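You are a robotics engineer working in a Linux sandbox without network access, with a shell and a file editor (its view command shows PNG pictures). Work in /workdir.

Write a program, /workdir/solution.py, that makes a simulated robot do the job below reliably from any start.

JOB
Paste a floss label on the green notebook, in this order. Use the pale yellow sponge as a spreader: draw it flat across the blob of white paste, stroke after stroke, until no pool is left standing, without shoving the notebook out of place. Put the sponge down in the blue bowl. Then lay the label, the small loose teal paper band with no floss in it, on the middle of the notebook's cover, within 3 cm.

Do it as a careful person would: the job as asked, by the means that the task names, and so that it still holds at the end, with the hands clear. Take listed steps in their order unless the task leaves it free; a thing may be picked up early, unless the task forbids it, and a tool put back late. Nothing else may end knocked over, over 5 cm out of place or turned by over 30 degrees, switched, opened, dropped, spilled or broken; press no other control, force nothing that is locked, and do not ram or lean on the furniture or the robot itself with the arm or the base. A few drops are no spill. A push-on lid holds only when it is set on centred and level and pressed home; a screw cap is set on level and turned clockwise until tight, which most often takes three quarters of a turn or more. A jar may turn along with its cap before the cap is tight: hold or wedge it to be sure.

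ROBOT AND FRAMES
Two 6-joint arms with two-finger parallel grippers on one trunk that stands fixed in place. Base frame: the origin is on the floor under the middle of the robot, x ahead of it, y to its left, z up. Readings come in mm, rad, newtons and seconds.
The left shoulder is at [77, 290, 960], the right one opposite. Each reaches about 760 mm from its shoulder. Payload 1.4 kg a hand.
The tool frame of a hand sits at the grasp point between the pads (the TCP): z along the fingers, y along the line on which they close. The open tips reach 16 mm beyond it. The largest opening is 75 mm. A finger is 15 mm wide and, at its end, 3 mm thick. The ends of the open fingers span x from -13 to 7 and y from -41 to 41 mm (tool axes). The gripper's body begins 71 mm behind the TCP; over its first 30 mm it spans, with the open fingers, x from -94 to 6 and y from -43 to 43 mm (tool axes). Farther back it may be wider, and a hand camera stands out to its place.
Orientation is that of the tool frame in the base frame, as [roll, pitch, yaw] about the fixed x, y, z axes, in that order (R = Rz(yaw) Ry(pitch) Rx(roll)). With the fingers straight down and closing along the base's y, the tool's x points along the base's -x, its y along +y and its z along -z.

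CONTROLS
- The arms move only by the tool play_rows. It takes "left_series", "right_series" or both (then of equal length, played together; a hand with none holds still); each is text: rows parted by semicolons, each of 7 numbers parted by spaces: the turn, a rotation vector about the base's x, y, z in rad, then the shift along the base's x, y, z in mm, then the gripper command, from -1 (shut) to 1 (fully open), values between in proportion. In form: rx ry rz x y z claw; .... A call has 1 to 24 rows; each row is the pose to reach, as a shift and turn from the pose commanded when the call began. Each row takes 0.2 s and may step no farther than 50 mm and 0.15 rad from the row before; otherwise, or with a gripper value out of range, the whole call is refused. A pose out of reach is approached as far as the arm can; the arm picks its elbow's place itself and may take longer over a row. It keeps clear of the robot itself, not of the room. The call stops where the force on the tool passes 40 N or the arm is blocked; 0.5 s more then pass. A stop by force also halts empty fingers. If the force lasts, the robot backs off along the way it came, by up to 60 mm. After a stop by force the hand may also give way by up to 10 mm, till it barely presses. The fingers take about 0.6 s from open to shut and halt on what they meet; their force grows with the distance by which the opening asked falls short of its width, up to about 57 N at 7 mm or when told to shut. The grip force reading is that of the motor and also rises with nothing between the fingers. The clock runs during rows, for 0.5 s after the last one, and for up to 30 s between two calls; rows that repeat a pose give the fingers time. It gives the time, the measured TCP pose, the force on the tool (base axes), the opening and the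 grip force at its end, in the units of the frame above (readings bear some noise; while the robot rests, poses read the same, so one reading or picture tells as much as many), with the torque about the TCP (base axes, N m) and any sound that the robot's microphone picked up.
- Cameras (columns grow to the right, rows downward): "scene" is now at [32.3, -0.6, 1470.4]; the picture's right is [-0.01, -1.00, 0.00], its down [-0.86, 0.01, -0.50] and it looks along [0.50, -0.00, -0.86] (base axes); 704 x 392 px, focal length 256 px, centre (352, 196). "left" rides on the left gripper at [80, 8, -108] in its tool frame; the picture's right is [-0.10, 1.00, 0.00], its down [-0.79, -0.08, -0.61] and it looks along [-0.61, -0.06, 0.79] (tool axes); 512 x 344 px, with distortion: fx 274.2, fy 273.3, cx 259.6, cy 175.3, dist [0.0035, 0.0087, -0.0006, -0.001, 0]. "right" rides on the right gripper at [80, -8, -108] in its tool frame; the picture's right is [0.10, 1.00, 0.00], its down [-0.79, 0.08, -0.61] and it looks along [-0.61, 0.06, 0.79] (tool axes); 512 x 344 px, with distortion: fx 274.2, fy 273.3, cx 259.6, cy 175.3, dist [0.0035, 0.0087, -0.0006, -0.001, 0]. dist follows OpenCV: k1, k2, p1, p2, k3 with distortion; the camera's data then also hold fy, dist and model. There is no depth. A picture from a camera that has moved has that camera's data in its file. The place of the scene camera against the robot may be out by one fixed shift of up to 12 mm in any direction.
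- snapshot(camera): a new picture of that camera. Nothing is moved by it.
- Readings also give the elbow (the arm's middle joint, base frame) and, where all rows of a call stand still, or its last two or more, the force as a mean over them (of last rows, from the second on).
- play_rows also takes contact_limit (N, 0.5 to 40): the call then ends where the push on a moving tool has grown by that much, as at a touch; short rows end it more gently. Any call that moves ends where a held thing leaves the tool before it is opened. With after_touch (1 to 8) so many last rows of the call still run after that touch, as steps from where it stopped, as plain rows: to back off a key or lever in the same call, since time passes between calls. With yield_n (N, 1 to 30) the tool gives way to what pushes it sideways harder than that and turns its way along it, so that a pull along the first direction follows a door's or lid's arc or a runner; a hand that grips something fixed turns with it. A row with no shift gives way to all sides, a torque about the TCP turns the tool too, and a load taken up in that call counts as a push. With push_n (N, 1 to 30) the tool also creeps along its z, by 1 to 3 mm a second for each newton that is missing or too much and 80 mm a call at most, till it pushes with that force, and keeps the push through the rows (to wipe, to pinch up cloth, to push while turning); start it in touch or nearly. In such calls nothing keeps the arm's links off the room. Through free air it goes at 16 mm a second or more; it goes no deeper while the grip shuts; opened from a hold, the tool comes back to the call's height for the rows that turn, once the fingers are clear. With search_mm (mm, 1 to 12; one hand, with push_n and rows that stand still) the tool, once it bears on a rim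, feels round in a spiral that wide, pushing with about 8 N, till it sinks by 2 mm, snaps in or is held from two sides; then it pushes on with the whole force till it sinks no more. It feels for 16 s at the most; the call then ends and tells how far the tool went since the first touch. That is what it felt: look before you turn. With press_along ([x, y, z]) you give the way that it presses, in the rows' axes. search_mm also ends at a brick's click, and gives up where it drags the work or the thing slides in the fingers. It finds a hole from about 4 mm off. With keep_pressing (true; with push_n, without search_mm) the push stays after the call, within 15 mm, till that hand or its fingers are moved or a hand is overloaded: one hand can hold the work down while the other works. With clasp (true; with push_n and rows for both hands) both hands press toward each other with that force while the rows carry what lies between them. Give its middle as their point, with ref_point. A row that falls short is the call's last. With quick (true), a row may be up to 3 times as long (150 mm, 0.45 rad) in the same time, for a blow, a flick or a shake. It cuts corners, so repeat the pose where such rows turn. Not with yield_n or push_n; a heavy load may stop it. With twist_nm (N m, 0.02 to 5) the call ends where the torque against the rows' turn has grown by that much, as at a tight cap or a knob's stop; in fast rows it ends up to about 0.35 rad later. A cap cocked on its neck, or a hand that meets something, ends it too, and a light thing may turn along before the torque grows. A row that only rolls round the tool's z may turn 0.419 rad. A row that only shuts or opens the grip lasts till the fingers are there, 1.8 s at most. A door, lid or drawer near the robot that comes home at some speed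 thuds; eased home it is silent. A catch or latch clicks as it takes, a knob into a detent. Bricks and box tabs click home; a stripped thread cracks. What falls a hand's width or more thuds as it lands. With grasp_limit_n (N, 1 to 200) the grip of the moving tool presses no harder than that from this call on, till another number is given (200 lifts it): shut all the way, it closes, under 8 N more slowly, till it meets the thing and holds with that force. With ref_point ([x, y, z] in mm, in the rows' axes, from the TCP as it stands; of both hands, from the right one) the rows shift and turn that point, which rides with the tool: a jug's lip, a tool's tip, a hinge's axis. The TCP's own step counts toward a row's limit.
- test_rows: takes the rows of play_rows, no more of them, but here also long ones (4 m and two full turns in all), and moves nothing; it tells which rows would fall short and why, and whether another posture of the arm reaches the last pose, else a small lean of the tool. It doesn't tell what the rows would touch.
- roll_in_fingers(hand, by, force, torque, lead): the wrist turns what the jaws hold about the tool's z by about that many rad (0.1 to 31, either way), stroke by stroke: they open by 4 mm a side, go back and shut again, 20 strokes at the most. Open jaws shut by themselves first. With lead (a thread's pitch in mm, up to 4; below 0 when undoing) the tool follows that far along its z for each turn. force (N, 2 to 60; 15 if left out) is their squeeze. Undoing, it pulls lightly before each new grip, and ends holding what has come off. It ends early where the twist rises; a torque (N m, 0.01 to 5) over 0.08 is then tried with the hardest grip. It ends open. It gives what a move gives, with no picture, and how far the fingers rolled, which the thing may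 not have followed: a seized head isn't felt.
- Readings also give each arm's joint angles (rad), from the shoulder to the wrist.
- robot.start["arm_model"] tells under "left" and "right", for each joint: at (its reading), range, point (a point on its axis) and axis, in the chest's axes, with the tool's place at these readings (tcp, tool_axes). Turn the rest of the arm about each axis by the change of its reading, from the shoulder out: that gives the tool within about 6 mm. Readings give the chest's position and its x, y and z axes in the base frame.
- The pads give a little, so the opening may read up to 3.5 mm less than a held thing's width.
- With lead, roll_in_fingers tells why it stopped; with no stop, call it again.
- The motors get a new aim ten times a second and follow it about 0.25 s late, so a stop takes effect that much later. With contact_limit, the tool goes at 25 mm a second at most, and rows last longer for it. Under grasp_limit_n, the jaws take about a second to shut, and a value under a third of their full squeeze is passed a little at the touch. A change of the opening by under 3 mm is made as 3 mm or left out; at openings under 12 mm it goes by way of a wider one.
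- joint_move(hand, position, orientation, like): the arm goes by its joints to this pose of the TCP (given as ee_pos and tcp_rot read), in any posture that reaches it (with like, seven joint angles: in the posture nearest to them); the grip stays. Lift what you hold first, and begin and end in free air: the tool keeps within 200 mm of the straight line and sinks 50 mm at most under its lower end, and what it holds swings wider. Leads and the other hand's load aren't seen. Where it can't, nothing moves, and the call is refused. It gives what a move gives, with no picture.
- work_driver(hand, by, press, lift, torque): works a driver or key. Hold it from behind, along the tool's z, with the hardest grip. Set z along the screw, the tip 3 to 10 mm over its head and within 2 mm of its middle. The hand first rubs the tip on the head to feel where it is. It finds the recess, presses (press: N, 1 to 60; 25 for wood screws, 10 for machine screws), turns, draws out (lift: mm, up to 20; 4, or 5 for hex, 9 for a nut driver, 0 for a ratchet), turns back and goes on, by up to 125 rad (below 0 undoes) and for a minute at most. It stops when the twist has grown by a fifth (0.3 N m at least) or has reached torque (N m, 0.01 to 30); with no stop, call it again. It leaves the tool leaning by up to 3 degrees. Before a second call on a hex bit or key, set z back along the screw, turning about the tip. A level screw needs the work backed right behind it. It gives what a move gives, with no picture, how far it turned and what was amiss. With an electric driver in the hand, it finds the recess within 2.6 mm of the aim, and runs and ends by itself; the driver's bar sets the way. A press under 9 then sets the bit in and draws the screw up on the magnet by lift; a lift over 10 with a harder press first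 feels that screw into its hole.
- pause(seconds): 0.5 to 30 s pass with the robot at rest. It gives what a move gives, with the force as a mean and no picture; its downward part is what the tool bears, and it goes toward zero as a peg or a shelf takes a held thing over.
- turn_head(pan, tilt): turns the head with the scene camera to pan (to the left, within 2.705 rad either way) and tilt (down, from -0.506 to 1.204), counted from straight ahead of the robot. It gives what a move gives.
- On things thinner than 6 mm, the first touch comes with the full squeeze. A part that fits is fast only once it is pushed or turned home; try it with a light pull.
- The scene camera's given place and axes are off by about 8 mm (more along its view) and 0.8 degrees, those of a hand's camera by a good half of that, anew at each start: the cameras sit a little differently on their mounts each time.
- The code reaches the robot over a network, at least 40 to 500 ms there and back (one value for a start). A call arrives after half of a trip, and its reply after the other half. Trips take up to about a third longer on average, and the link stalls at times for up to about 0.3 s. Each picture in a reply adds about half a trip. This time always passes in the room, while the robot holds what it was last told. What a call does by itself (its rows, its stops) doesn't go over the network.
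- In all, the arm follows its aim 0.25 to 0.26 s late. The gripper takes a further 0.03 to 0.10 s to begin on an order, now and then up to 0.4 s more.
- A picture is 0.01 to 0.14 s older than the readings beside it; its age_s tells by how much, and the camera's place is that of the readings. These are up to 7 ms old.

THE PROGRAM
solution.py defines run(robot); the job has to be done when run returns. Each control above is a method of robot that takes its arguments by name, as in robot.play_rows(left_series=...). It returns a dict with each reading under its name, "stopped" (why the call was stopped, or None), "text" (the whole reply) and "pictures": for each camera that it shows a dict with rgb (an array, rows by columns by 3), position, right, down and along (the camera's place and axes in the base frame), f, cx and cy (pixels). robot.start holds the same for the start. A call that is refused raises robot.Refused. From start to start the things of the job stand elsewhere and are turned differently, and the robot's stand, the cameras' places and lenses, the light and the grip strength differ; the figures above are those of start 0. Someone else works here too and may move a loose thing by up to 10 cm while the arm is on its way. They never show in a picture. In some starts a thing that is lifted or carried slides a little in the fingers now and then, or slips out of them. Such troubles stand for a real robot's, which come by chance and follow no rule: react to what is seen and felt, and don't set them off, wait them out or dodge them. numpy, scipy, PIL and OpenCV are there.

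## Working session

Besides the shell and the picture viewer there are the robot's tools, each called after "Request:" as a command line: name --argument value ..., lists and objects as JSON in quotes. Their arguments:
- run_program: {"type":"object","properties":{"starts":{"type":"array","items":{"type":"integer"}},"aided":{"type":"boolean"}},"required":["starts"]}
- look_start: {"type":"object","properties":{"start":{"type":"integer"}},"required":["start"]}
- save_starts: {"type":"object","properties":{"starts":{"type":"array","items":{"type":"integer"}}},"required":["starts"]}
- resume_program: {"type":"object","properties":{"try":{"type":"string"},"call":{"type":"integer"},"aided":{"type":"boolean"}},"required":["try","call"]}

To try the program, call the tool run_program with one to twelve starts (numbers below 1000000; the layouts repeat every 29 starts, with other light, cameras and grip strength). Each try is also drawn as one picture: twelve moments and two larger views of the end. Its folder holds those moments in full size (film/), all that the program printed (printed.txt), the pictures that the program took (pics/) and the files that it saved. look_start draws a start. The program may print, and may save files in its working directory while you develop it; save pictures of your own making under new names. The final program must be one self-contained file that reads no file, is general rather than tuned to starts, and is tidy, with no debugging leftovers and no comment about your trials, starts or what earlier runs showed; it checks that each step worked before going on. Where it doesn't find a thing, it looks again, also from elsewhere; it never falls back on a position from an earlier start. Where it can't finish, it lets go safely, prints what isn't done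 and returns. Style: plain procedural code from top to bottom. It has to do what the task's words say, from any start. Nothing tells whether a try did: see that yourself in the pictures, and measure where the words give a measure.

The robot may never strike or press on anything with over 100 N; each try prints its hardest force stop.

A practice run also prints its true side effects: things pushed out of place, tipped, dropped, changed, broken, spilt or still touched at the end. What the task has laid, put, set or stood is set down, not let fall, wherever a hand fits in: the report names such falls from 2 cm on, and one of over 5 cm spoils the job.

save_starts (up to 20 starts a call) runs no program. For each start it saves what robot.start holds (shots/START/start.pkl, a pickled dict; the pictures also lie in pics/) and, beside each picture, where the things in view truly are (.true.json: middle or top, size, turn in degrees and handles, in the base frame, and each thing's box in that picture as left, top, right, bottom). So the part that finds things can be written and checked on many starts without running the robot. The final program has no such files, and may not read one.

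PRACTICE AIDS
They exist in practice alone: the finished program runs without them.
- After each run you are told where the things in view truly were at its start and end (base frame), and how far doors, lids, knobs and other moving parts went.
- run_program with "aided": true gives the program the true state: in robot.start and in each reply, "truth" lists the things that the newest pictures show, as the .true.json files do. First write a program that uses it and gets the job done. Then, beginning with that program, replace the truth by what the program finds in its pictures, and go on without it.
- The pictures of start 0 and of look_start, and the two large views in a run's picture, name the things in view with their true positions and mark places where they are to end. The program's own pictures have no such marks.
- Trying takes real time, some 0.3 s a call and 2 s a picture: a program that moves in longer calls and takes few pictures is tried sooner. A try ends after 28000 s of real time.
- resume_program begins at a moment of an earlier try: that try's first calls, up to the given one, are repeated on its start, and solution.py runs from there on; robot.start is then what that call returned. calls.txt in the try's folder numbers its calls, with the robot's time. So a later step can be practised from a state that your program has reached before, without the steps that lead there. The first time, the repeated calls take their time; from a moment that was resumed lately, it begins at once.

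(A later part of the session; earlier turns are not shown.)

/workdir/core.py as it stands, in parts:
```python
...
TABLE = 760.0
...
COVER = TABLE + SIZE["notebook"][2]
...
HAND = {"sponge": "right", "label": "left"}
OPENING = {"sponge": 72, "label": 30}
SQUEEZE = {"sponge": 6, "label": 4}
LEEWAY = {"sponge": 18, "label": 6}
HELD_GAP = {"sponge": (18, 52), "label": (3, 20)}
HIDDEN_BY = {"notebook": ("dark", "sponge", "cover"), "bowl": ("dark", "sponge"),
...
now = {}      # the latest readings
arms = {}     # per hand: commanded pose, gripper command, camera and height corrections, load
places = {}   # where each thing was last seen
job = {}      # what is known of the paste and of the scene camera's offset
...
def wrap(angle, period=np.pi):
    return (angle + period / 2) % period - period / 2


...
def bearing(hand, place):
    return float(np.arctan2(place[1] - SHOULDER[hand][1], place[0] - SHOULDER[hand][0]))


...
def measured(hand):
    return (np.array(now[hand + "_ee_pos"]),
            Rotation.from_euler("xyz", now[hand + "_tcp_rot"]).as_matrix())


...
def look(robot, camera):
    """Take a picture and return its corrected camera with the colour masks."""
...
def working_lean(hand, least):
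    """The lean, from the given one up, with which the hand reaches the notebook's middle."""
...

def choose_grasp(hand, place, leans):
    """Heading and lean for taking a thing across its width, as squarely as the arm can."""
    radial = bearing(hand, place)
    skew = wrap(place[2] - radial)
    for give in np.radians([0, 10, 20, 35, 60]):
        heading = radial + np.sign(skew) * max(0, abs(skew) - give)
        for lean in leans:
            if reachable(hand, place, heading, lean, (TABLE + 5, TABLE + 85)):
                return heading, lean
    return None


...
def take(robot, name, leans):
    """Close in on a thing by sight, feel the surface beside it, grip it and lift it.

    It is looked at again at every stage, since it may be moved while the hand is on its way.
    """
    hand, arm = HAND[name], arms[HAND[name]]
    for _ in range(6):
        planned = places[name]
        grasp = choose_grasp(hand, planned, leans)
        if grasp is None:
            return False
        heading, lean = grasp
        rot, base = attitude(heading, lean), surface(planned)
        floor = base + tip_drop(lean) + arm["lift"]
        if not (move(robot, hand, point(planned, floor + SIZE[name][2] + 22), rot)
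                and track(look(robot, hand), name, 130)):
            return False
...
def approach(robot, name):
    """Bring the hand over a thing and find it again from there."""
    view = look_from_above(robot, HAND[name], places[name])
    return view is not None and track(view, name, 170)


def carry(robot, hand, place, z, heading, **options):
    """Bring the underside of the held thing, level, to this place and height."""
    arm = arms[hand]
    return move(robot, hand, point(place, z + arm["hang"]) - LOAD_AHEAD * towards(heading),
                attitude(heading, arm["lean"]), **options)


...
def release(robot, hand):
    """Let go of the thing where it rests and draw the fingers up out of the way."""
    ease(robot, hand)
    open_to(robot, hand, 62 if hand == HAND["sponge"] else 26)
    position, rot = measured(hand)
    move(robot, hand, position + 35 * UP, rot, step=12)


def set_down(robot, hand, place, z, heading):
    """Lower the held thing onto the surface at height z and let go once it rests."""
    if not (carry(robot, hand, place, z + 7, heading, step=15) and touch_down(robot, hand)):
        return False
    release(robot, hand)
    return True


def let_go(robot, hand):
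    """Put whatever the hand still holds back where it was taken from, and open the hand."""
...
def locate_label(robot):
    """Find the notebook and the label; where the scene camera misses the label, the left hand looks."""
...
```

```bash
cd /workdir; for d in runs/012_start* runs/013_start*; do echo "== $d"; grep -B4 "^take label" $d/trace.txt | grep -v "move left" | cut -c1-200; grep "^choose_grasp left" $d/trace.txt; done
```

```text
== runs/012_start1
    #97 play t111 [432.7, 457.8, 777.6] F[0.7, 0.8, 1.0] gap 29.6/0.0  
    #98 play t113 [432.4, 457.5, 777.5] F[-1.8, -0.9, -0.3] gap 11.3/19.5  
    #99 play t115 [433.5, 457.8, 814.7] F[2.5, 1.6, -1.0] gap 11.3/19.6  
take label [0.44 0.58 0.72] -> True  lift -0.4 mounts ([5.84 9 -4.75], [6.66 8 -5.18], [6.65 9 -5.31]) offset [-1.34 12]
choose_grasp left [429 445 2.27] [0.44 0.58 0.72] -> (-0.87, 0.44) 
choose_grasp left [436 451 2.27] [0.44 0.58 0.72] -> (-0.87, 0.44) 
== runs/012_start10
    #151 play t177 [502.4, 186.0, 776.6] F[-3.6, 1.3, 0.8] gap 30.1/0.2  
    #152 play t179 [502.5, 185.8, 776.6] F[-3.5, 0.8, 0.2] gap 12.0/4.8  
    #153 play t180 [502.3, 186.7, 813.6] F[-0.3, -0.8, -2.3] gap 12.0/4.6  
take label [0.44 0.58 0.72] -> True  lift -1.6 mounts ([-2.72 0.47 4.61], [-2.57 0.29 4.45]) offset [12 -18]
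choose_grasp left [499 179 1.81] [0.44 0.58 0.72] -> (-1.33, 0.44) 
== runs/012_start2
    #122 play t159 [422.0, 323.8, 781.0] F[-1.1, 1.4, 0.7] gap 29.5/0.1  
    #123 play t162 [422.3, 323.8, 781.1] F[0.2, 1.0, 0.5] gap 6.2/46.0  
    #124 play t163 [423.3, 323.0, 817.2] F[0.4, 0.7, -1.8] gap 6.2/46.1  
take label [0.44 0.58 0.72] -> True  lift 2.5 mounts ([8 -6.51 5.94], [9 -5.68 5.55]) offset [-25 -23]
choose_grasp left [435 330 1.11] [0.44 0.58 0.72] -> (1.11, 0.44) 
choose_grasp left [426 329 1.15] [0.44 0.58 0.72] -> (1.15, 0.44) 
== runs/012_start3
    #107 play t124 [498.8, 350.8, 780.4] F[2.4, 0.7, -0.2] gap 29.6/0.1  
    #108 play t126 [497.9, 350.9, 780.2] F[-0.7, -0.6, 0.3] gap 11.2/19.0  
    #109 play t127 [496.8, 350.4, 815.1] F[-0.6, -0.7, -2.4] gap 11.2/18.9  
take label [0.44 0.58 0.72] -> True  lift 1.7 mounts ([-0.78 -4.97 7], [-0.12 -4.97 7]) offset [-16 4.19]
choose_grasp left [512 344 2.27] [0.44 0.58 0.72] -> (-0.87, 0.44) 
== runs/012_start4
    #88 play t120 [516.9, 301.3, 772.9] F[-0.4, 0.1, -0.3] gap 30.0/0.2  
    #89 play t123 [516.9, 301.4, 773.0] F[0.4, -0.1, -0.2] gap 6.2/35.2  
    #90 play t124 [517.0, 302.0, 810.8] F[6.0, 0.7, -2.5] gap 6.2/35.0  
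take label [0.44 0.58 0.72] -> True  lift -5.2 mounts ([0.14 -0.04 3.55], [0.39 -0.08 3.10]) offset [-24 -2.24]
choose_grasp left [523 306 0.34] [0.44 0.58 0.72] -> (0.34, 0.44) 
== runs/012_start5
    #84 play t105 [377.4, 230.2, 778.9] F[1.2, -0.8, 1.4] gap 30.2/0.1  
    #85 play t107 [378.4, 230.7, 778.8] F[-0.7, 0.6, 0.7] gap 11.8/7.7  
    #86 play t109 [378.0, 231.1, 816.9] F[-0.9, 0.5, -2.9] gap 11.8/8.6  
take label [0.44 0.58 0.72] -> True  lift 0.6 mounts ([-4.85 -1.40 -3.91], [-5.44 -1.15 -3.14]) offset [-9 6.96]
choose_grasp left [383 223 2.14] [0.44 0.58 0.72] -> (-1.00, 0.44) 
== runs/012_start6
  #89 snap15 left
find label [391 218 0.72] 50 -> [401 222 0.68]  err [0.51 8] z763
    #90 play t111 [383.5, 212.9, 769.0] F[-1.0, 0.8, 0.1] gap 30.2/0.1  
    #91 play t117 [380.4, 215.9, 770.8] F[-0.1, -0.7, 3.2] gap 2.0/3.5  
take label [0.44 0.58 0.72] -> False  lift -8.6 mounts ([2.59 -1.12 -3.66], [2.47 -1.72 -3.34]) offset [5.25 17]
--
    #112 play t141 [395.4, 227.7, 768.6] F[0.3, -0.2, 1.0] gap 29.5/0.1  
    #113 play t144 [395.5, 227.7, 768.6] F[0.1, -0.7, 0.2] gap 10.0/7.2  
    #114 play t146 [397.5, 227.8, 805.9] F[1.0, -0.6, -0.9] gap 10.0/6.7  
take label [0.44 0.58 0.72] -> True  lift -8.9 mounts ([2.59 -1.12 -3.66], [2.47 -1.72 -3.34], [2.56 -1.78 -3.14], [2.34 -1.55 -3.25], [2.24 -1.82 -2.90]) offset [1.16 13]
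--
    #150 play t189 [400.4, 234.4, 768.4] F[1.1, -0.5, 0.0] gap 30.0/0.1  
    #151 play t192 [400.6, 235.3, 768.6] F[0.7, 0.6, -0.8] gap 6.2/8.9  
    #152 play t193 [402.5, 235.4, 806.1] F[2.6, -0.5, -1.6] gap 6.2/8.4  
take label [0.44 0.58 0.72] -> True  lift -9.0 mounts ([2.59 -1.12 -3.66], [2.47 -1.72 -3.34], [2.56 -1.78 -3.14], [2.34 -1.55 -3.25], [2.24 -1.82 -2.90], [3.21 -2.02 -3.18], [2.08 -1.42 -3.56], [2.96
choose_grasp left [383 228 0.72] [0.44 0.58 0.72] -> (0.72, 0.44) 
choose_grasp left [388 217 0.71] [0.44 0.58 0.72] -> (0.71, 0.44) 
choose_grasp left [395 233 0.18] [0.44 0.58 0.72] -> (0.18, 0.44) 
choose_grasp left [402 229 0.16] [0.44 0.58 0.72] -> (0.16, 0.44) 
choose_grasp left [397 240 0.23] [0.44 0.58 0.72] -> (0.23, 0.44) 
choose_grasp left [405 236 0.23] [0.44 0.58 0.72] -> (0.23, 0.44) 
== runs/012_start7
    #106 play t133 [402.2, 186.0, 779.0] F[-0.7, -0.5, 0.6] gap 30.4/0.1  
    #107 play t136 [403.6, 185.9, 778.6] F[-0.1, 0.2, 0.1] gap 11.8/7.2  
    #108 play t137 [406.3, 184.8, 815.2] F[3.5, -2.5, -0.9] gap 11.8/7.2  
take label [0.44 0.58 0.72] -> True  lift 0.7 mounts ([0.66 1.23 1.50], [-0.03 0.22 1.55]) offset [-14 -30]
--
    #127 play t161 [411.1, 126.5, 793.1] F[-0.1, 0.3, 0.4] gap 29.8/0.1  
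    #128 play t164 [411.4, 126.1, 793.1] F[0.9, -0.1, 0.3] gap 11.8/7.8  
    #129 play t165 [411.0, 126.5, 815.8] F[-0.2, 0.8, -3.0] gap 11.8/7.6  
take label [0.44 0.58 0.72] -> True  lift 1.9 mounts ([0.66 1.23 1.50], [-0.03 0.22 1.55], [0.56 1.22 1.21], [0.09 0.69 2.56]) offset [-15 -27]
choose_grasp left [410 192 1.04] [0.44 0.58 0.72] -> (1.04, 0.44) 
choose_grasp left [422 132 3.52] [0.44 0.58 0.72] -> (0.38, 0.44) 
== runs/012_start8
    #109 play t144 [304.0, 398.7, 774.8] F[0.0, -0.4, 0.4] gap 29.8/0.1  
    #110 play t146 [305.5, 399.4, 775.4] F[-1.5, 1.4, 0.2] gap 9.4/41.5  
    #111 play t148 [306.9, 399.7, 811.9] F[2.2, 0.2, -2.3] gap 10.0/6.3  
take label [0.44 0.58 0.72] -> True  lift -2.9 mounts ([-0.47 0.16 3.55], [-1.25 0.07 3.86]) offset [-22 -36]
--
    #132 play t176 [371.7, 193.3, 773.3] F[-0.3, -0.1, -0.3] gap 30.0/0.0  
    #133 play t178 [372.0, 193.2, 773.4] F[0.1, 0.0, 0.1] gap 11.4/6.8  
    #134 play t180 [374.7, 191.5, 810.2] F[1.7, -1.1, -3.3] gap 11.4/7.2  
take label [0.44 0.58 0.72] -> True  lift -4.9 mounts ([-0.47 0.16 3.55], [-1.25 0.07 3.86], [0.08 0.10 3.89], [-0.24 0.45 3.91]) offset [-34 -19]
choose_grasp left [310 402 1.49] [0.44 0.58 0.72] -> (1.49, 0.44) 
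choose_grasp left [377 193 0.26] [0.44 0.58 0.72] -> (0.26, 0.44) 
== runs/012_start9
    #108 play t160 [466.3, 313.1, 782.8] F[-0.7, -1.1, 0.7] gap 30.2/0.1  
    #109 play t163 [466.3, 313.0, 782.8] F[0.3, 0.1, 0.3] gap 6.2/8.0  
    #110 play t164 [465.9, 312.9, 818.9] F[-0.6, 1.0, -1.6] gap 6.2/8.4  
take label [0.44 0.58 0.72] -> True  lift 3.9 mounts ([-2.04 -5.01 5.37], [-2.35 -5.05 5.19]) offset [9 -6.42]
choose_grasp left [480 314 0.47] [0.44 0.58 0.72] -> (0.47, 0.44) 
== runs/013_start11
    #126 play t178 [305.9, 223.5, 781.3] F[-0.3, -1.0, 2.2] gap 30.0/0.0  
    #127 play t181 [307.0, 223.4, 781.3] F[0.8, -1.4, 1.4] gap 10.6/5.7  
    #128 play t182 [307.9, 222.9, 819.1] F[0.7, 0.1, -2.6] gap 10.6/5.6  
take label [0.44 0.58 0.72] -> True  lift 2.9 mounts ([-6.30 -0.45 7], [-5.32 -0.15 6.29]) offset [-5.42 -20]
choose_grasp left [309 222 0.96] [0.44 0.58 0.72] -> (0.96, 0.44) 
== runs/013_start12
== runs/013_start13
    #125 play t150 [466.1, 427.1, 773.7] F[2.5, 0.4, 0.4] gap 29.8/0.0  
    #126 play t153 [465.7, 427.8, 773.5] F[0.1, 0.1, 1.1] gap 11.8/7.7  
    #127 play t154 [466.2, 427.1, 808.9] F[-0.6, -0.7, -2.2] gap 11.8/7.5  
take label [0.44 0.58 0.72] -> True  lift -4.4 mounts ([1.17 -5.29 4.32], [1.34 -4.74 4.19]) offset [-0.22 -4.23]
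--
    #149 play t180 [417.4, 68.4, 786.8] F[-0.7, 1.1, 0.8] gap 28.7/0.0  
    #150 play t182 [417.5, 68.2, 786.9] F[0.2, -0.2, 0.5] gap 11.9/6.2  
    #151 play t183 [416.1, 67.7, 809.5] F[3.7, -2.1, -3.4] gap 11.9/6.6  
take label [0.44 0.58 0.72] -> True  lift -4.2 mounts ([1.17 -5.29 4.32], [1.34 -4.74 4.19], [1.05 -4.72 4.51], [1.65 -4.72 6.13]) offset [-3.61 8]
choose_grasp left [462 424 0.56] [0.44 0.58 0.72] -> (0.56, 0.44) 
choose_grasp left [465 428 0.57] [0.44 0.58 0.72] -> (0.57, 0.44) 
choose_grasp left [416 67 2.58] [0.44 0.58 0.72] -> (-0.56, 0.44) 
== runs/013_start14
    #96 play t119 [578.6, 140.2, 775.0] F[1.3, -1.2, 0.2] gap 5.4/52.6 STOPPED stopped in row 2 (left hand): the held thing left the tool; the commanded pose is now the measured one 
    #97 play t120 [578.3, 139.7, 775.0] F[2.8, -1.4, 0.5] gap 6.1/6.3  
    #98 play t122 [578.1, 139.8, 810.0] F[10.2, -3.5, -1.4] gap 6.1/6.4  
take label [0.52 0.66 0.80] -> True  lift -3.3 mounts ([-2.62 1.00 -1.79], [-2.23 2.03 -3.09]) offset [-17 12]
choose_grasp left [576 145 0.69] [0.52 0.66 0.80] -> (0.69, 0.52) 
== runs/013_start15
    #81 play t103 [329.9, 267.8, 774.2] F[-1.3, 0.1, 0.6] gap 30.0/0.0  
    #82 play t105 [330.3, 268.3, 774.0] F[1.3, 0.1, 1.1] gap 11.2/19.0  
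    #83 play t106 [333.8, 267.7, 812.4] F[3.8, 0.0, -2.1] gap 11.2/18.7  
take label [0.44 0.58 0.72] -> True  lift -4.1 mounts ([3.81 0.99 -4.65], [3.87 0.62 -4.59]) offset [8 2.61]
choose_grasp left [331 267 2.68] [0.44 0.58 0.72] -> (-0.46, 0.44) 
== runs/013_start16
  #81 snap13 left
find label [418 324 1.99] 50 -> [416 327 1.98]  err [-0.24 3.33] z763
    #82 play t112 [417.2, 323.8, 780.3] F[-0.5, -0.4, 1.0] gap 30.4/0.0  
    #83 play t114 [416.9, 323.4, 780.9] F[-1.5, -0.7, 1.5] gap 0.0/39.0  ['heard:thud, thud']
take label [0.44 0.58 0.72] -> False  lift 2.1 mounts ([1.51 -3.90 4.82], [1.85 -2.78 4.92]) offset [-3.05 -1.54]
choose_grasp left [426 323 2.03] [0.44 0.58 0.72] -> (-1.12, 0.44) 
== runs/013_start17
    #115 play t134 [399.3, 207.2, 782.5] F[-0.1, 0.5, 1.8] gap 29.4/0.1  
    #116 play t137 [399.4, 206.8, 782.6] F[-0.3, -0.3, 0.9] gap 12.2/3.3  
    #117 play t138 [400.8, 207.1, 819.5] F[0.1, -1.2, -2.2] gap 12.2/3.3  
take label [0.52 0.66 0.80] -> True  lift 4.0 mounts ([-4.83 -2.46 9], [-4.83 -1.99 10]) offset [-7 -1.36]
choose_grasp left [405 204 3.10] [0.52 0.66 0.80] -> (-0.04, 0.52) 
choose_grasp left [396 207 3.11] [0.52 0.66 0.80] -> (-0.03, 0.52) 
== runs/013_start18
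    #114 play t177 [433.9, 343.5, 776.0] F[0.1, 0.3, 0.4] gap 29.5/0.1  
    #115 play t180 [433.6, 343.8, 776.0] F[-0.3, -0.5, -1.2] gap 11.3/16.1  
    #116 play t181 [434.7, 344.0, 812.3] F[0.5, 0.1, -1.8] gap 11.3/15.8  
take label [0.44 0.58 0.72] -> True  lift -2.2 mounts ([-1.87 -2.34 2.78], [-1.91 -2.21 2.68]) offset [4.63 14]
choose_grasp left [437 345 2.70] [0.44 0.58 0.72] -> (-0.44, 0.44) 
== runs/013_start19
    #84 play t120 [549.2, 237.1, 775.0] F[-2.0, 0.5, 0.5] gap 30.2/0.0  
    #85 play t123 [550.5, 237.5, 777.5] F[-2.4, 0.0, 0.9] gap 10.6/4.9  
    #86 play t125 [552.4, 236.5, 810.5] F[0.5, 0.4, -0.7] gap 0.0/34.8 STOPPED stopped in row 3 (left hand): the held thing left the tool; the commanded pose is now the measured one 
take label [0.44 0.58 0.72] -> False  lift -2.8 mounts ([-0.21 3.08 1.46], [-0.73 3.09 1.28]) offset [-16 9]
--
    #104 play t150 [543.8, 241.9, 774.9] F[-1.0, 0.5, 0.0] gap 28.6/0.1  
    #105 play t152 [543.7, 242.1, 774.9] F[-0.5, 0.9, 0.3] gap 11.9/6.2  
    #106 play t154 [543.5, 242.2, 809.7] F[0.7, 0.1, -0.9] gap 11.9/5.8  
take label [0.44 0.58 0.72] -> True  lift -2.9 mounts ([-0.21 3.08 1.46], [-0.73 3.09 1.28], [-0.40 3.28 1.27], [-0.96 3.36 1.09]) offset [-16 9]
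choose_grasp left [549 241 0.30] [0.44 0.58 0.72] -> (0.30, 0.44) 
choose_grasp left [546 244 0.33] [0.44 0.58 0.72] -> (0.33, 0.44) 
== runs/013_start6
  #96 snap17 left
find label [397 223 0.69] 50 -> [397 220 0.71]  err [-2.60 6.04] z763
    #97 play t117 [395.1, 222.2, 771.6] F[0.8, -0.1, 1.6] gap 29.8/0.1  
    #98 play t120 [397.5, 221.9, 776.4] F[0.0, -0.7, 0.4] gap 0.0/0.0 STOPPED stopped in row 1 (left hand): the force on the tool passed its limit at 40 N (the readings are from after the stop); the c
take label [0.44 0.58 0.72] -> False  lift -5.8 mounts ([2.42 -1.30 -3.37], [2.70 -1.38 -3.30]) offset [2.14 15]
--
    #118 play t142 [402.9, 212.6, 771.8] F[0.2, 0.3, 0.5] gap 30.0/0.1  
    #119 play t145 [403.2, 212.6, 772.0] F[0.5, -1.2, 0.4] gap 6.2/36.8  
    #120 play t146 [403.8, 211.5, 808.9] F[1.3, 0.8, -2.8] gap 6.2/36.9  
take label [0.44 0.58 0.72] -> True  lift -5.8 mounts ([2.42 -1.30 -3.37], [2.70 -1.38 -3.30], [2.77 -1.81 -3.06], [2.36 -1.45 -3.43], [2.76 -1.32 -3.49]) offset [2.15 14]
choose_grasp left [384 228 0.73] [0.44 0.58 0.72] -> (0.73, 0.44) 
choose_grasp left [389 218 0.73] [0.44 0.58 0.72] -> (0.73, 0.44) 
choose_grasp left [397 219 0.72] [0.44 0.58 0.72] -> (0.72, 0.44) 
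choose_grasp left [394 218 0.71] [0.44 0.58 0.72] -> (0.71, 0.44) 
choose_grasp left [404 212 0.70] [0.44 0.58 0.72] -> (0.70, 0.44) 
```

```bash
cd /workdir; python3 rep.py runs/013_start16 11 12 13; tail -20 runs/013_start16/printed.txt; sed -n 78,90p runs/013_start16/calls.txt | cut -c1-300
```

```text
take label [0.44 0.58 0.72] -> False  lift 2.1 mounts ([1.51 -3.90 4.8 | lay_label -> False  | survey notebook label -> False  | locate_label -> False  | lay_label -> False  | survey notebook label -> False  | locate_label -> False  | lay_label -> False  | survey notebook label -> False  | locate_label -> False  | lay_label -> False  | survey notebook label -> False  | locate_label -> False  | lay_label -> False  strokes 3
78 108.0 s play_rows
79 109.2 s play_rows
80 110.3 s play_rows
81 110.6 s snapshot
82 111.9 s play_rows
83 114.5 s play_rows
84 115.6 s play_rows
85 117.0 s play_rows
86 118.7 s play_rows
87 120.3 s play_rows
88 122.0 s joint_move
89 122.3 s snapshot
90 124.1 s turn_head
```

View /tmp/a.png

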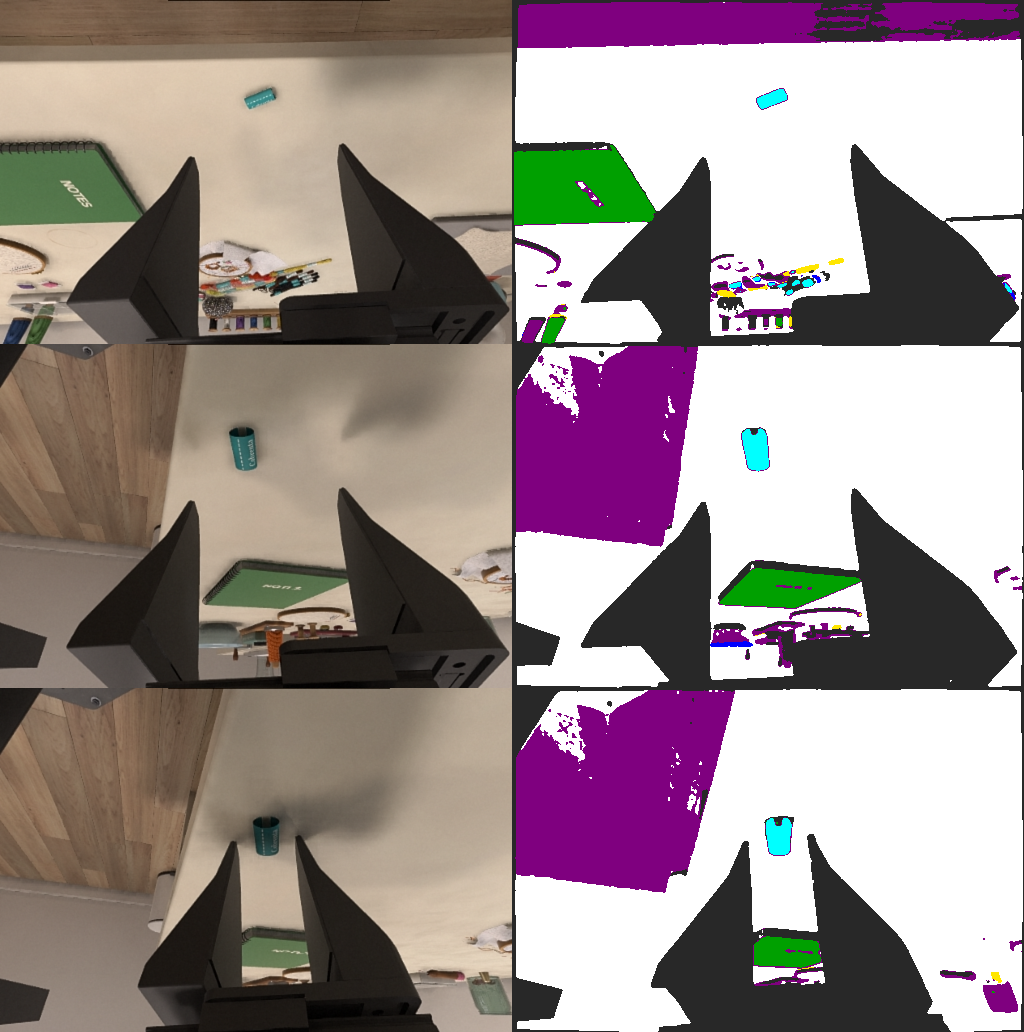

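```bash
cd /workdir; cp core.py core_v3.py
python3 - <<'E'
s=open('core.py').read()
s=s.replace('''OPENING = {"sponge": 72, "label": 30}''','''OPENING = {"sponge": 72, "label": 46}''')
s=s.replace('''HELD_GAP = {"sponge": (18, 52), "label": (3, 20)}''','''HELD_GAP = {"sponge": (18, 52), "label": (3, 33)}
GRIP_TURN = {"sponge": 0, "label": np.pi / 2}   # the label is held by its ends: its round sides roll''')
s=s.replace('''def choose_grasp(hand, place, leans):
    """Heading and lean for taking a thing across its width, as squarely as the arm can."""
    radial = bearing(hand, place)
    skew = wrap(place[2] - radial)''','''def choose_grasp(name, leans):
    """Heading and lean for taking a thing, as squarely as the arm can."""
    hand, place = HAND[name], places[name]
    radial = bearing(hand, place)
    skew = wrap(place[2] + GRIP_TURN[name] - radial)''')
s=s.replace('grasp = choose_grasp(hand, planned, leans)','grasp = choose_grasp(name, leans)')
s=s.replace('''62 if hand == HAND["sponge"] else 26''','''62 if hand == HAND["sponge"] else 42''')
open('core.py','w').write(s)
E
cat > dev_label.py <<'E'

def _run(robot):
    now.update(robot.start)
    for hand in ("left", "right"):
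        arms[hand] = {"model": robot.start["arm_model"][hand], "aim": measured(hand), "claw": 1,
                      "load": None, "mounts": [], "lift": 0.0}
    job.update(offset=np.zeros(2), miss=np.zeros(2), strokes=0)
    if not locate_label(robot): return
    home=places['label'].copy()
    for k in range(4):
        if not ((k==0 or locate_label(robot)) and approach(robot,'label')): break
        ok=take(robot, "label", working_lean("left", 25) + np.radians([0, 8, 16]))
        _print('grip',ok,now['left_finger_gap'],now['left_gripper_force'],end=' ; ')
        if ok:
            look(robot,'left')
            h=bearing('left',home)+[0.7,-0.7,0,0.3][k]
            if carry(robot,'left',home,COVER+20,h) and set_down(robot,'left',home,TABLE,h): continue
        let_go(robot,'left')
E
cat core.py dev.py dev_label.py > solution.py
```

```text
(no output)
```

Request:
run_program --starts '[16,6,19,14,2,4,8,9]' --aided true

```text
start 16: the program ran to its end; ended at 146 s after 114 calls; force stops 0; side effects: none; picture: runs/014_start16/film.png
truly, at the start (base frame, mm): dabbing sponge middle [474.0, -236.0, 774.0]; water bowl top [569.0, -396.0, 765.0], turned 138.0 degrees; empty skein band middle [416.0, 324.0, 763.0], turned 95.0 degrees; pattern notebook middle [540.0, 50.0, 766.0], turned 0.0 degrees; water bowl middle [569.0, -396.0, 788.0], turned 138.0 degrees
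truly, at the end (base frame, mm): dabbing sponge middle [474.0, -236.0, 774.0]; water bowl top [569.0, -396.0, 765.0], turned 138.0 degrees; empty skein band middle [412.0, 327.0, 763.0], turned 92.0 degrees; pattern notebook middle [540.0, 50.0, 766.0], turned 0.0 degrees; linen cloth middle [786.0, 284.0, 764.0], its own corners [[738.0, 260.0, 788.0], [748.0, 189.0, 762.0], [857.0, 205.0, 761.0], [841.0, 383.0, 760.0]], 95% lying open; tiger embroidery hoop middle [814.0, 251.0, 767.0], turned -90.0 degrees; butter floss skein middle [842.0, 404.0, 766.0], turned -90.0 degrees
grip True 25.7 4.6 ; grip True 25.7 5.8 ; grip True 25.7 5.4 ; grip True 25.7 5.5 ;  strokes 0

start 6: the program ran to its end; ended at 159 s after 130 calls; force stops 0; side effects: none; picture: runs/014_start6/film.png
truly, at the start (base frame, mm): dabbing sponge middle [498.0, -110.0, 774.0]; water bowl top [449.0, -322.0, 765.0], turned -107.0 degrees; empty skein band middle [400.0, 214.0, 763.0], turned 21.0 degrees; pattern notebook middle [540.0, 45.0, 766.0], turned 2.0 degrees; water bowl middle [449.0, -322.0, 788.0], turned -107.0 degrees
truly, at the end (base frame, mm): dabbing sponge middle [498.0, -110.0, 774.0]; water bowl top [449.0, -322.0, 765.0], turned -107.0 degrees; empty skein band middle [389.0, 195.0, 763.0], turned 23.0 degrees; pattern notebook middle [540.0, 45.0, 766.0], turned 2.0 degrees; linen cloth middle [786.0, 284.0, 764.0], its own corners [[738.0, 260.0, 788.0], [748.0, 189.0, 762.0], [857.0, 205.0, 761.0], [841.0, 383.0, 760.0]], 95% lying open; water bowl middle [449.0, -322.0, 788.0], turned -107.0 degrees; tiger embroidery hoop middle [814.0, 251.0, 767.0], turned -90.0 degrees
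grip True 26.0 4.3 ; grip True 26.0 6.0 ; grip True 16.8 0.1 ; grip True 12.2 0.0 ;  strokes 0

start 19: the program ran to its end; ended at 163 s after 115 calls; force stops 0; side effects: none; picture: runs/014_start19/film.png
truly, at the start (base frame, mm): dabbing sponge middle [408.0, -193.0, 774.0]; water bowl top [473.0, -337.0, 765.0], turned -4.0 degrees; empty skein band middle [554.0, 237.0, 763.0], turned -4.0 degrees; pattern notebook middle [490.0, 0.0, 766.0], turned 0.0 degrees; water bowl middle [473.0, -337.0, 788.0], turned -4.0 degrees; practice hoop middle [690.0, -198.0, 765.0], turned -70.0 degrees
truly, at the end (base frame, mm): dabbing sponge middle [408.0, -193.0, 774.0]; water bowl top [473.0, -337.0, 765.0], turned -4.0 degrees; empty skein band middle [565.0, 230.0, 763.0], turned 79.0 degrees; pattern notebook middle [490.0, 0.0, 766.0], turned 0.0 degrees; linen cloth middle [736.0, 234.0, 764.0], its own corners [[688.0, 210.0, 788.0], [698.0, 139.0, 762.0], [807.0, 155.0, 761.0], [791.0, 333.0, 760.0]], 95% lying open; tiger embroidery hoop middle [764.0, 201.0, 767.0], turned -90.0 degrees; butter floss skein middle [792.0, 354.0, 766.0], turned -90.0 degrees; floss skein middle [870.0, 222.0, 768.0], turned -90.0 degrees; flame floss skein middle [856.0, 209.0, 768.0], turned -90.0 degrees; salmon floss skein middle [882.0, 229.0, 768.0], turned -90.0 degrees; floss skein middle [888.0, 309.0, 768.0], turned -90.0 degrees; thread offcut middle [875.0, 113.0, 761.0]; rust floss skein middle [876.0, 341.0, 764.0], turned -90.0 degrees; clear floss sleeve middle [903.0, 211.0, 774.0], turned -90.0 degrees; navy floss skein middle [885.0, 353.0, 767.0], turned -90.0 degrees; floss skein middle [904.0, 225.0, 770.0], turned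 -90.0 degrees
truly, parts that move: hoop thumb screw turns from -360 (shut) to 360 (open) degrees: -0 at the start, -0 to -0 on the way, -0 at the end
grip True 25.9 5.1 ; grip True 25.9 4.9 ; grip True 25.9 4.8 ; grip True 25.9 5.8 ;  strokes 0

start 14: the program ran to its end; ended at 148 s after 125 calls; force stops 0; side effects: none; picture: runs/014_start14/film.png
truly, at the start (base frame, mm): dabbing sponge middle [520.0, -177.0, 774.0]; water bowl top [510.0, -393.0, 765.0], turned -49.0 degrees; empty skein band middle [583.0, 138.0, 763.0], turned -160.0 degrees; pattern notebook middle [540.0, 0.0, 766.0], turned 0.0 degrees; water bowl middle [510.0, -393.0, 788.0], turned -49.0 degrees
truly, at the end (base frame, mm): dabbing sponge middle [520.0, -177.0, 774.0]; water bowl top [510.0, -393.0, 765.0], turned -49.0 degrees; empty skein band middle [593.0, 126.0, 763.0], turned -108.0 degrees; pattern notebook middle [541.0, -5.0, 766.0], turned -1.0 degrees; linen cloth middle [786.0, 234.0, 764.0], its own corners [[738.0, 210.0, 788.0], [748.0, 139.0, 762.0], [857.0, 155.0, 761.0], [841.0, 333.0, 760.0]], 95% lying open; parked thread middle [789.0, 237.0, 773.0]; tiger embroidery hoop middle [814.0, 201.0, 767.0], turned -90.0 degrees; parked thread middle [793.0, 245.0, 773.0]; parked thread middle [795.0, 248.0, 773.0]; parked thread middle [844.0, 167.0, 770.0]; parked thread middle [845.0, 181.0, 772.0]; hoop thumb screw middle [871.0, 225.0, 769.0], turned to -0.0 degrees (shut -360.0, open 360.0); flame floss skein middle [906.0, 209.0, 768.0], turned -90.0 degrees; floss skein middle [920.0, 222.0, 768.0], turned -90.0 degrees; butter floss skein middle [842.0, 354.0, 766.0], turned -90.0 degrees; practice hoop middle [740.0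, -198.0, 765.0], turned -70.0 degrees
truly, parts that move: hoop thumb screw turns from -360 (shut) to 360 (open) degrees: -0 at the start, -0 to -0 on the way, -0 at the end
grip True 25.8 5.3 ; grip True 25.8 5.8 ; grip True 25.8 4.9 ; grip True 25.8 5.7 ;  strokes 0

start 2: the program ran to its end; ended at 169 s after 138 calls; force stops 0; side effects: none; picture: runs/014_start2/film.png
truly, at the start (base frame, mm): dabbing sponge middle [412.0, -122.0, 774.0]; empty skein band middle [419.0, 325.0, 763.0], turned 45.0 degrees; pattern notebook middle [540.0, 50.0, 766.0], turned 0.0 degrees; water bowl middle [588.0, -386.0, 788.0], turned -98.0 degrees; floss cone middle [715.0, -320.0, 824.0], turned -90.0 degrees; practice hoop middle [740.0, -148.0, 765.0], turned -70.0 degrees
truly, at the end (base frame, mm): dabbing sponge middle [412.0, -122.0, 774.0]; water bowl top [588.0, -386.0, 765.0], turned -98.0 degrees; empty skein band middle [437.0, 341.0, 763.0], turned 95.0 degrees; pattern notebook middle [540.0, 50.0, 766.0], turned 0.0 degrees; linen cloth middle [786.0, 284.0, 764.0], its own corners [[738.0, 260.0, 788.0], [748.0, 189.0, 762.0], [857.0, 205.0, 761.0], [841.0, 383.0, 760.0]], 95% lying open; tiger embroidery hoop middle [814.0, 251.0, 767.0], turned -90.0 degrees; butter floss skein middle [842.0, 404.0, 766.0], turned -90.0 degrees
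truly, parts that move: hoop thumb screw turns from -360 (shut) to 360 (open) degrees: -0 at the start, -0 to -0 on the way, -0 at the end
grip True 25.9 6.5 ; grip True 25.9 6.9 ; grip True 25.9 6.3 ; grip True 25.9 6.1 ;  strokes 0

start 4: the program ran to its end; ended at 159 s after 119 calls; force stops 0; side effects: none; picture: runs/014_start4/film.png
truly, at the start (base frame, mm): dabbing sponge middle [394.0, -89.0, 774.0]; water bowl top [400.0, -322.0, 765.0], turned 159.0 degrees; empty skein band middle [531.0, 306.0, 763.0], turned 179.0 degrees; pattern notebook middle [440.0, 100.0, 766.0], turned 0.0 degrees; water bowl middle [400.0, -322.0, 788.0], turned 159.0 degrees; floss cone middle [615.0, -270.0, 824.0], turned -90.0 degrees; practice hoop middle [640.0, -98.0, 765.0], turned -70.0 degrees; winder chuck middle [615.0, -380.0, 806.0], turned to 0.0 degrees (shut 0.0, open 360.0)
truly, at the end (base frame, mm): dabbing sponge middle [394.0, -89.0, 774.0]; water bowl top [400.0, -322.0, 765.0], turned 159.0 degrees; empty skein band middle [551.0, 307.0, 763.0], turned -93.0 degrees; pattern notebook middle [440.0, 100.0, 766.0], turned 0.0 degrees; linen cloth middle [686.0, 334.0, 764.0], its own corners [[638.0, 310.0, 788.0], [648.0, 239.0, 762.0], [757.0, 256.0, 761.0], [741.0, 433.0, 760.0]], 95% lying open; tiger embroidery hoop middle [714.0, 302.0, 767.0], turned -90.0 degrees; hoop thumb screw middle [771.0, 326.0, 769.0], turned to -0.0 degrees (shut -360.0, open 360.0); butter floss skein middle [742.0, 454.0, 766.0], turned -90.0 degrees; flame floss skein middle [806.0, 309.0, 768.0], turned -90.0 degrees; floss skein middle [820.0, 322.0, 768.0], turned -90.0 degrees; short floss hank middle [808.0, 364.0, 765.0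], turned -90.0 degrees; salmon floss skein middle [832.0, 329.0, 768.0], turned -90.0 degrees; floss skein middle [838.0, 410.0, 768.0], turned -90.0 degrees; clear floss sleeve middle [853.0, 312.0, 774.0], turned -90.0 degrees; rust floss skein middle [826.0, 442.0, 764.0], turned -90.0 degrees; floss skein middle [854.0, 325.0, 770.0], turned -90.0 degrees
truly, parts that move: winder chuck turns from 0 (shut) to 360 (open) degrees: 0 at the start, 0 to 0 on the way, 0 at the end; hoop thumb screw turns from -360 (shut) to 360 (open) degrees: -0 at the start, -0 to -0 on the way, -0 at the end
grip True 26.0 6.1 ; grip True 26.0 5.9 ; grip True 25.9 6.1 ; grip True 25.9 5.6 ;  strokes 0

start 8: the program ran to its end; ended at 66 s after 57 calls; force stops 0; side effects: none; picture: runs/014_start8/film.png
truly, at the start (base frame, mm): dabbing sponge middle [382.0, -104.0, 774.0]; water bowl top [362.0, -363.0, 765.0], turned -52.0 degrees; empty skein band middle [304.0, 411.0, 763.0], turned 60.0 degrees; pattern notebook middle [440.0, 50.0, 766.0], turned 0.0 degrees; water bowl middle [362.0, -363.0, 788.0], turned -52.0 degrees; practice hoop middle [640.0, -148.0, 765.0], turned -70.0 degrees; floss cone middle [615.0, -320.0, 824.0], turned -90.0 degrees
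truly, at the end (base frame, mm): dabbing sponge middle [382.0, -104.0, 774.0]; water bowl top [362.0, -363.0, 765.0], turned -52.0 degrees; empty skein band middle [304.0, 411.0, 763.0], turned 60.0 degrees; pattern notebook middle [440.0, 50.0, 766.0], turned 0.0 degrees; water bowl middle [362.0, -363.0, 788.0], turned -52.0 degrees; linen cloth middle [686.0, 284.0, 764.0], its own corners [[638.0, 260.0, 788.0], [648.0, 189.0, 762.0], [757.0, 205.0, 761.0], [741.0, 383.0, 760.0]], 95% lying open; tiger embroidery hoop middle [714.0, 251.0, 767.0], turned -90.0 degrees
grip False 46.0 0.0 ; grip False 46.0 0.1 ; grip False 46.0 0.1 ; grip False 46.0 0.1 ; take label [0.44 0.58 0.72] -> False  lift 0.0 mounts ([-0.45 0.27 3.8 | take label [0.44 0.58 0.72] -> False  lift 0.0 mounts ([-0.45 0.27 3.8 | take label [0.44 0.58 0.72] -> False  lift 0.0 mounts ([-0.45 0.27 3.8 | take label [0.44 0.58 0.72] -> False  lift 0.0 mounts ([-0.45 0.27 3.8 strokes 0

start 9: the program ran to its end; ended at 175 s after 124 calls; force stops 0; side effects: none; picture: runs/014_start9/film.png
truly, at the start (base frame, mm): dabbing sponge middle [367.0, -119.0, 774.0]; water bowl top [428.0, -388.0, 765.0], turned 7.0 degrees; empty skein band middle [465.0, 315.0, 763.0], turned 10.0 degrees; pattern notebook middle [490.0, 50.0, 766.0], turned 0.0 degrees; water bowl middle [428.0, -388.0, 788.0], turned 7.0 degrees; practice hoop middle [690.0, -148.0, 765.0], turned -70.0 degrees; floss cone middle [665.0, -320.0, 824.0], turned -90.0 degrees
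truly, at the end (base frame, mm): dabbing sponge middle [367.0, -119.0, 774.0]; water bowl top [428.0, -388.0, 765.0], turned 7.0 degrees; empty skein band middle [451.0, 320.0, 763.0], turned 90.0 degrees; pattern notebook middle [490.0, 50.0, 766.0], turned 0.0 degrees; linen cloth middle [736.0, 284.0, 764.0], its own corners [[688.0, 260.0, 788.0], [698.0, 189.0, 762.0], [807.0, 205.0, 761.0], [791.0, 383.0, 760.0]], 95% lying open; tiger embroidery hoop middle [764.0, 251.0, 767.0], turned -90.0 degrees; butter floss skein middle [792.0, 404.0, 766.0], turned -90.0 degrees; water bowl middle [428.0, -388.0, 788.0], turned 7.0 degrees; floss skein middle [870.0, 272.0, 768.0], turned -90.0 degrees; flame floss skein middle [856.0, 259.0, 768.0], turned -90.0 degrees; floss skein middle [888.0, 359.0, 768.0], turned -90.0 degrees; rust floss skein middle [876.0, 391.0, 764.0], turned -90.0 degrees; salmon floss skein middle [882.0, 279.0, 768.0], turned -90.0 degrees
truly, parts that move: hoop thumb screw turns from -360 (shut) to 360 (open) degrees: -0 at the start, -0 to -0 on the way, -0 at the end
grip True 26.0 5.8 ; grip True 26.0 6.3 ; grip True 26.0 6.2 ; grip True 26.0 5.8 ;  strokes 0
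```

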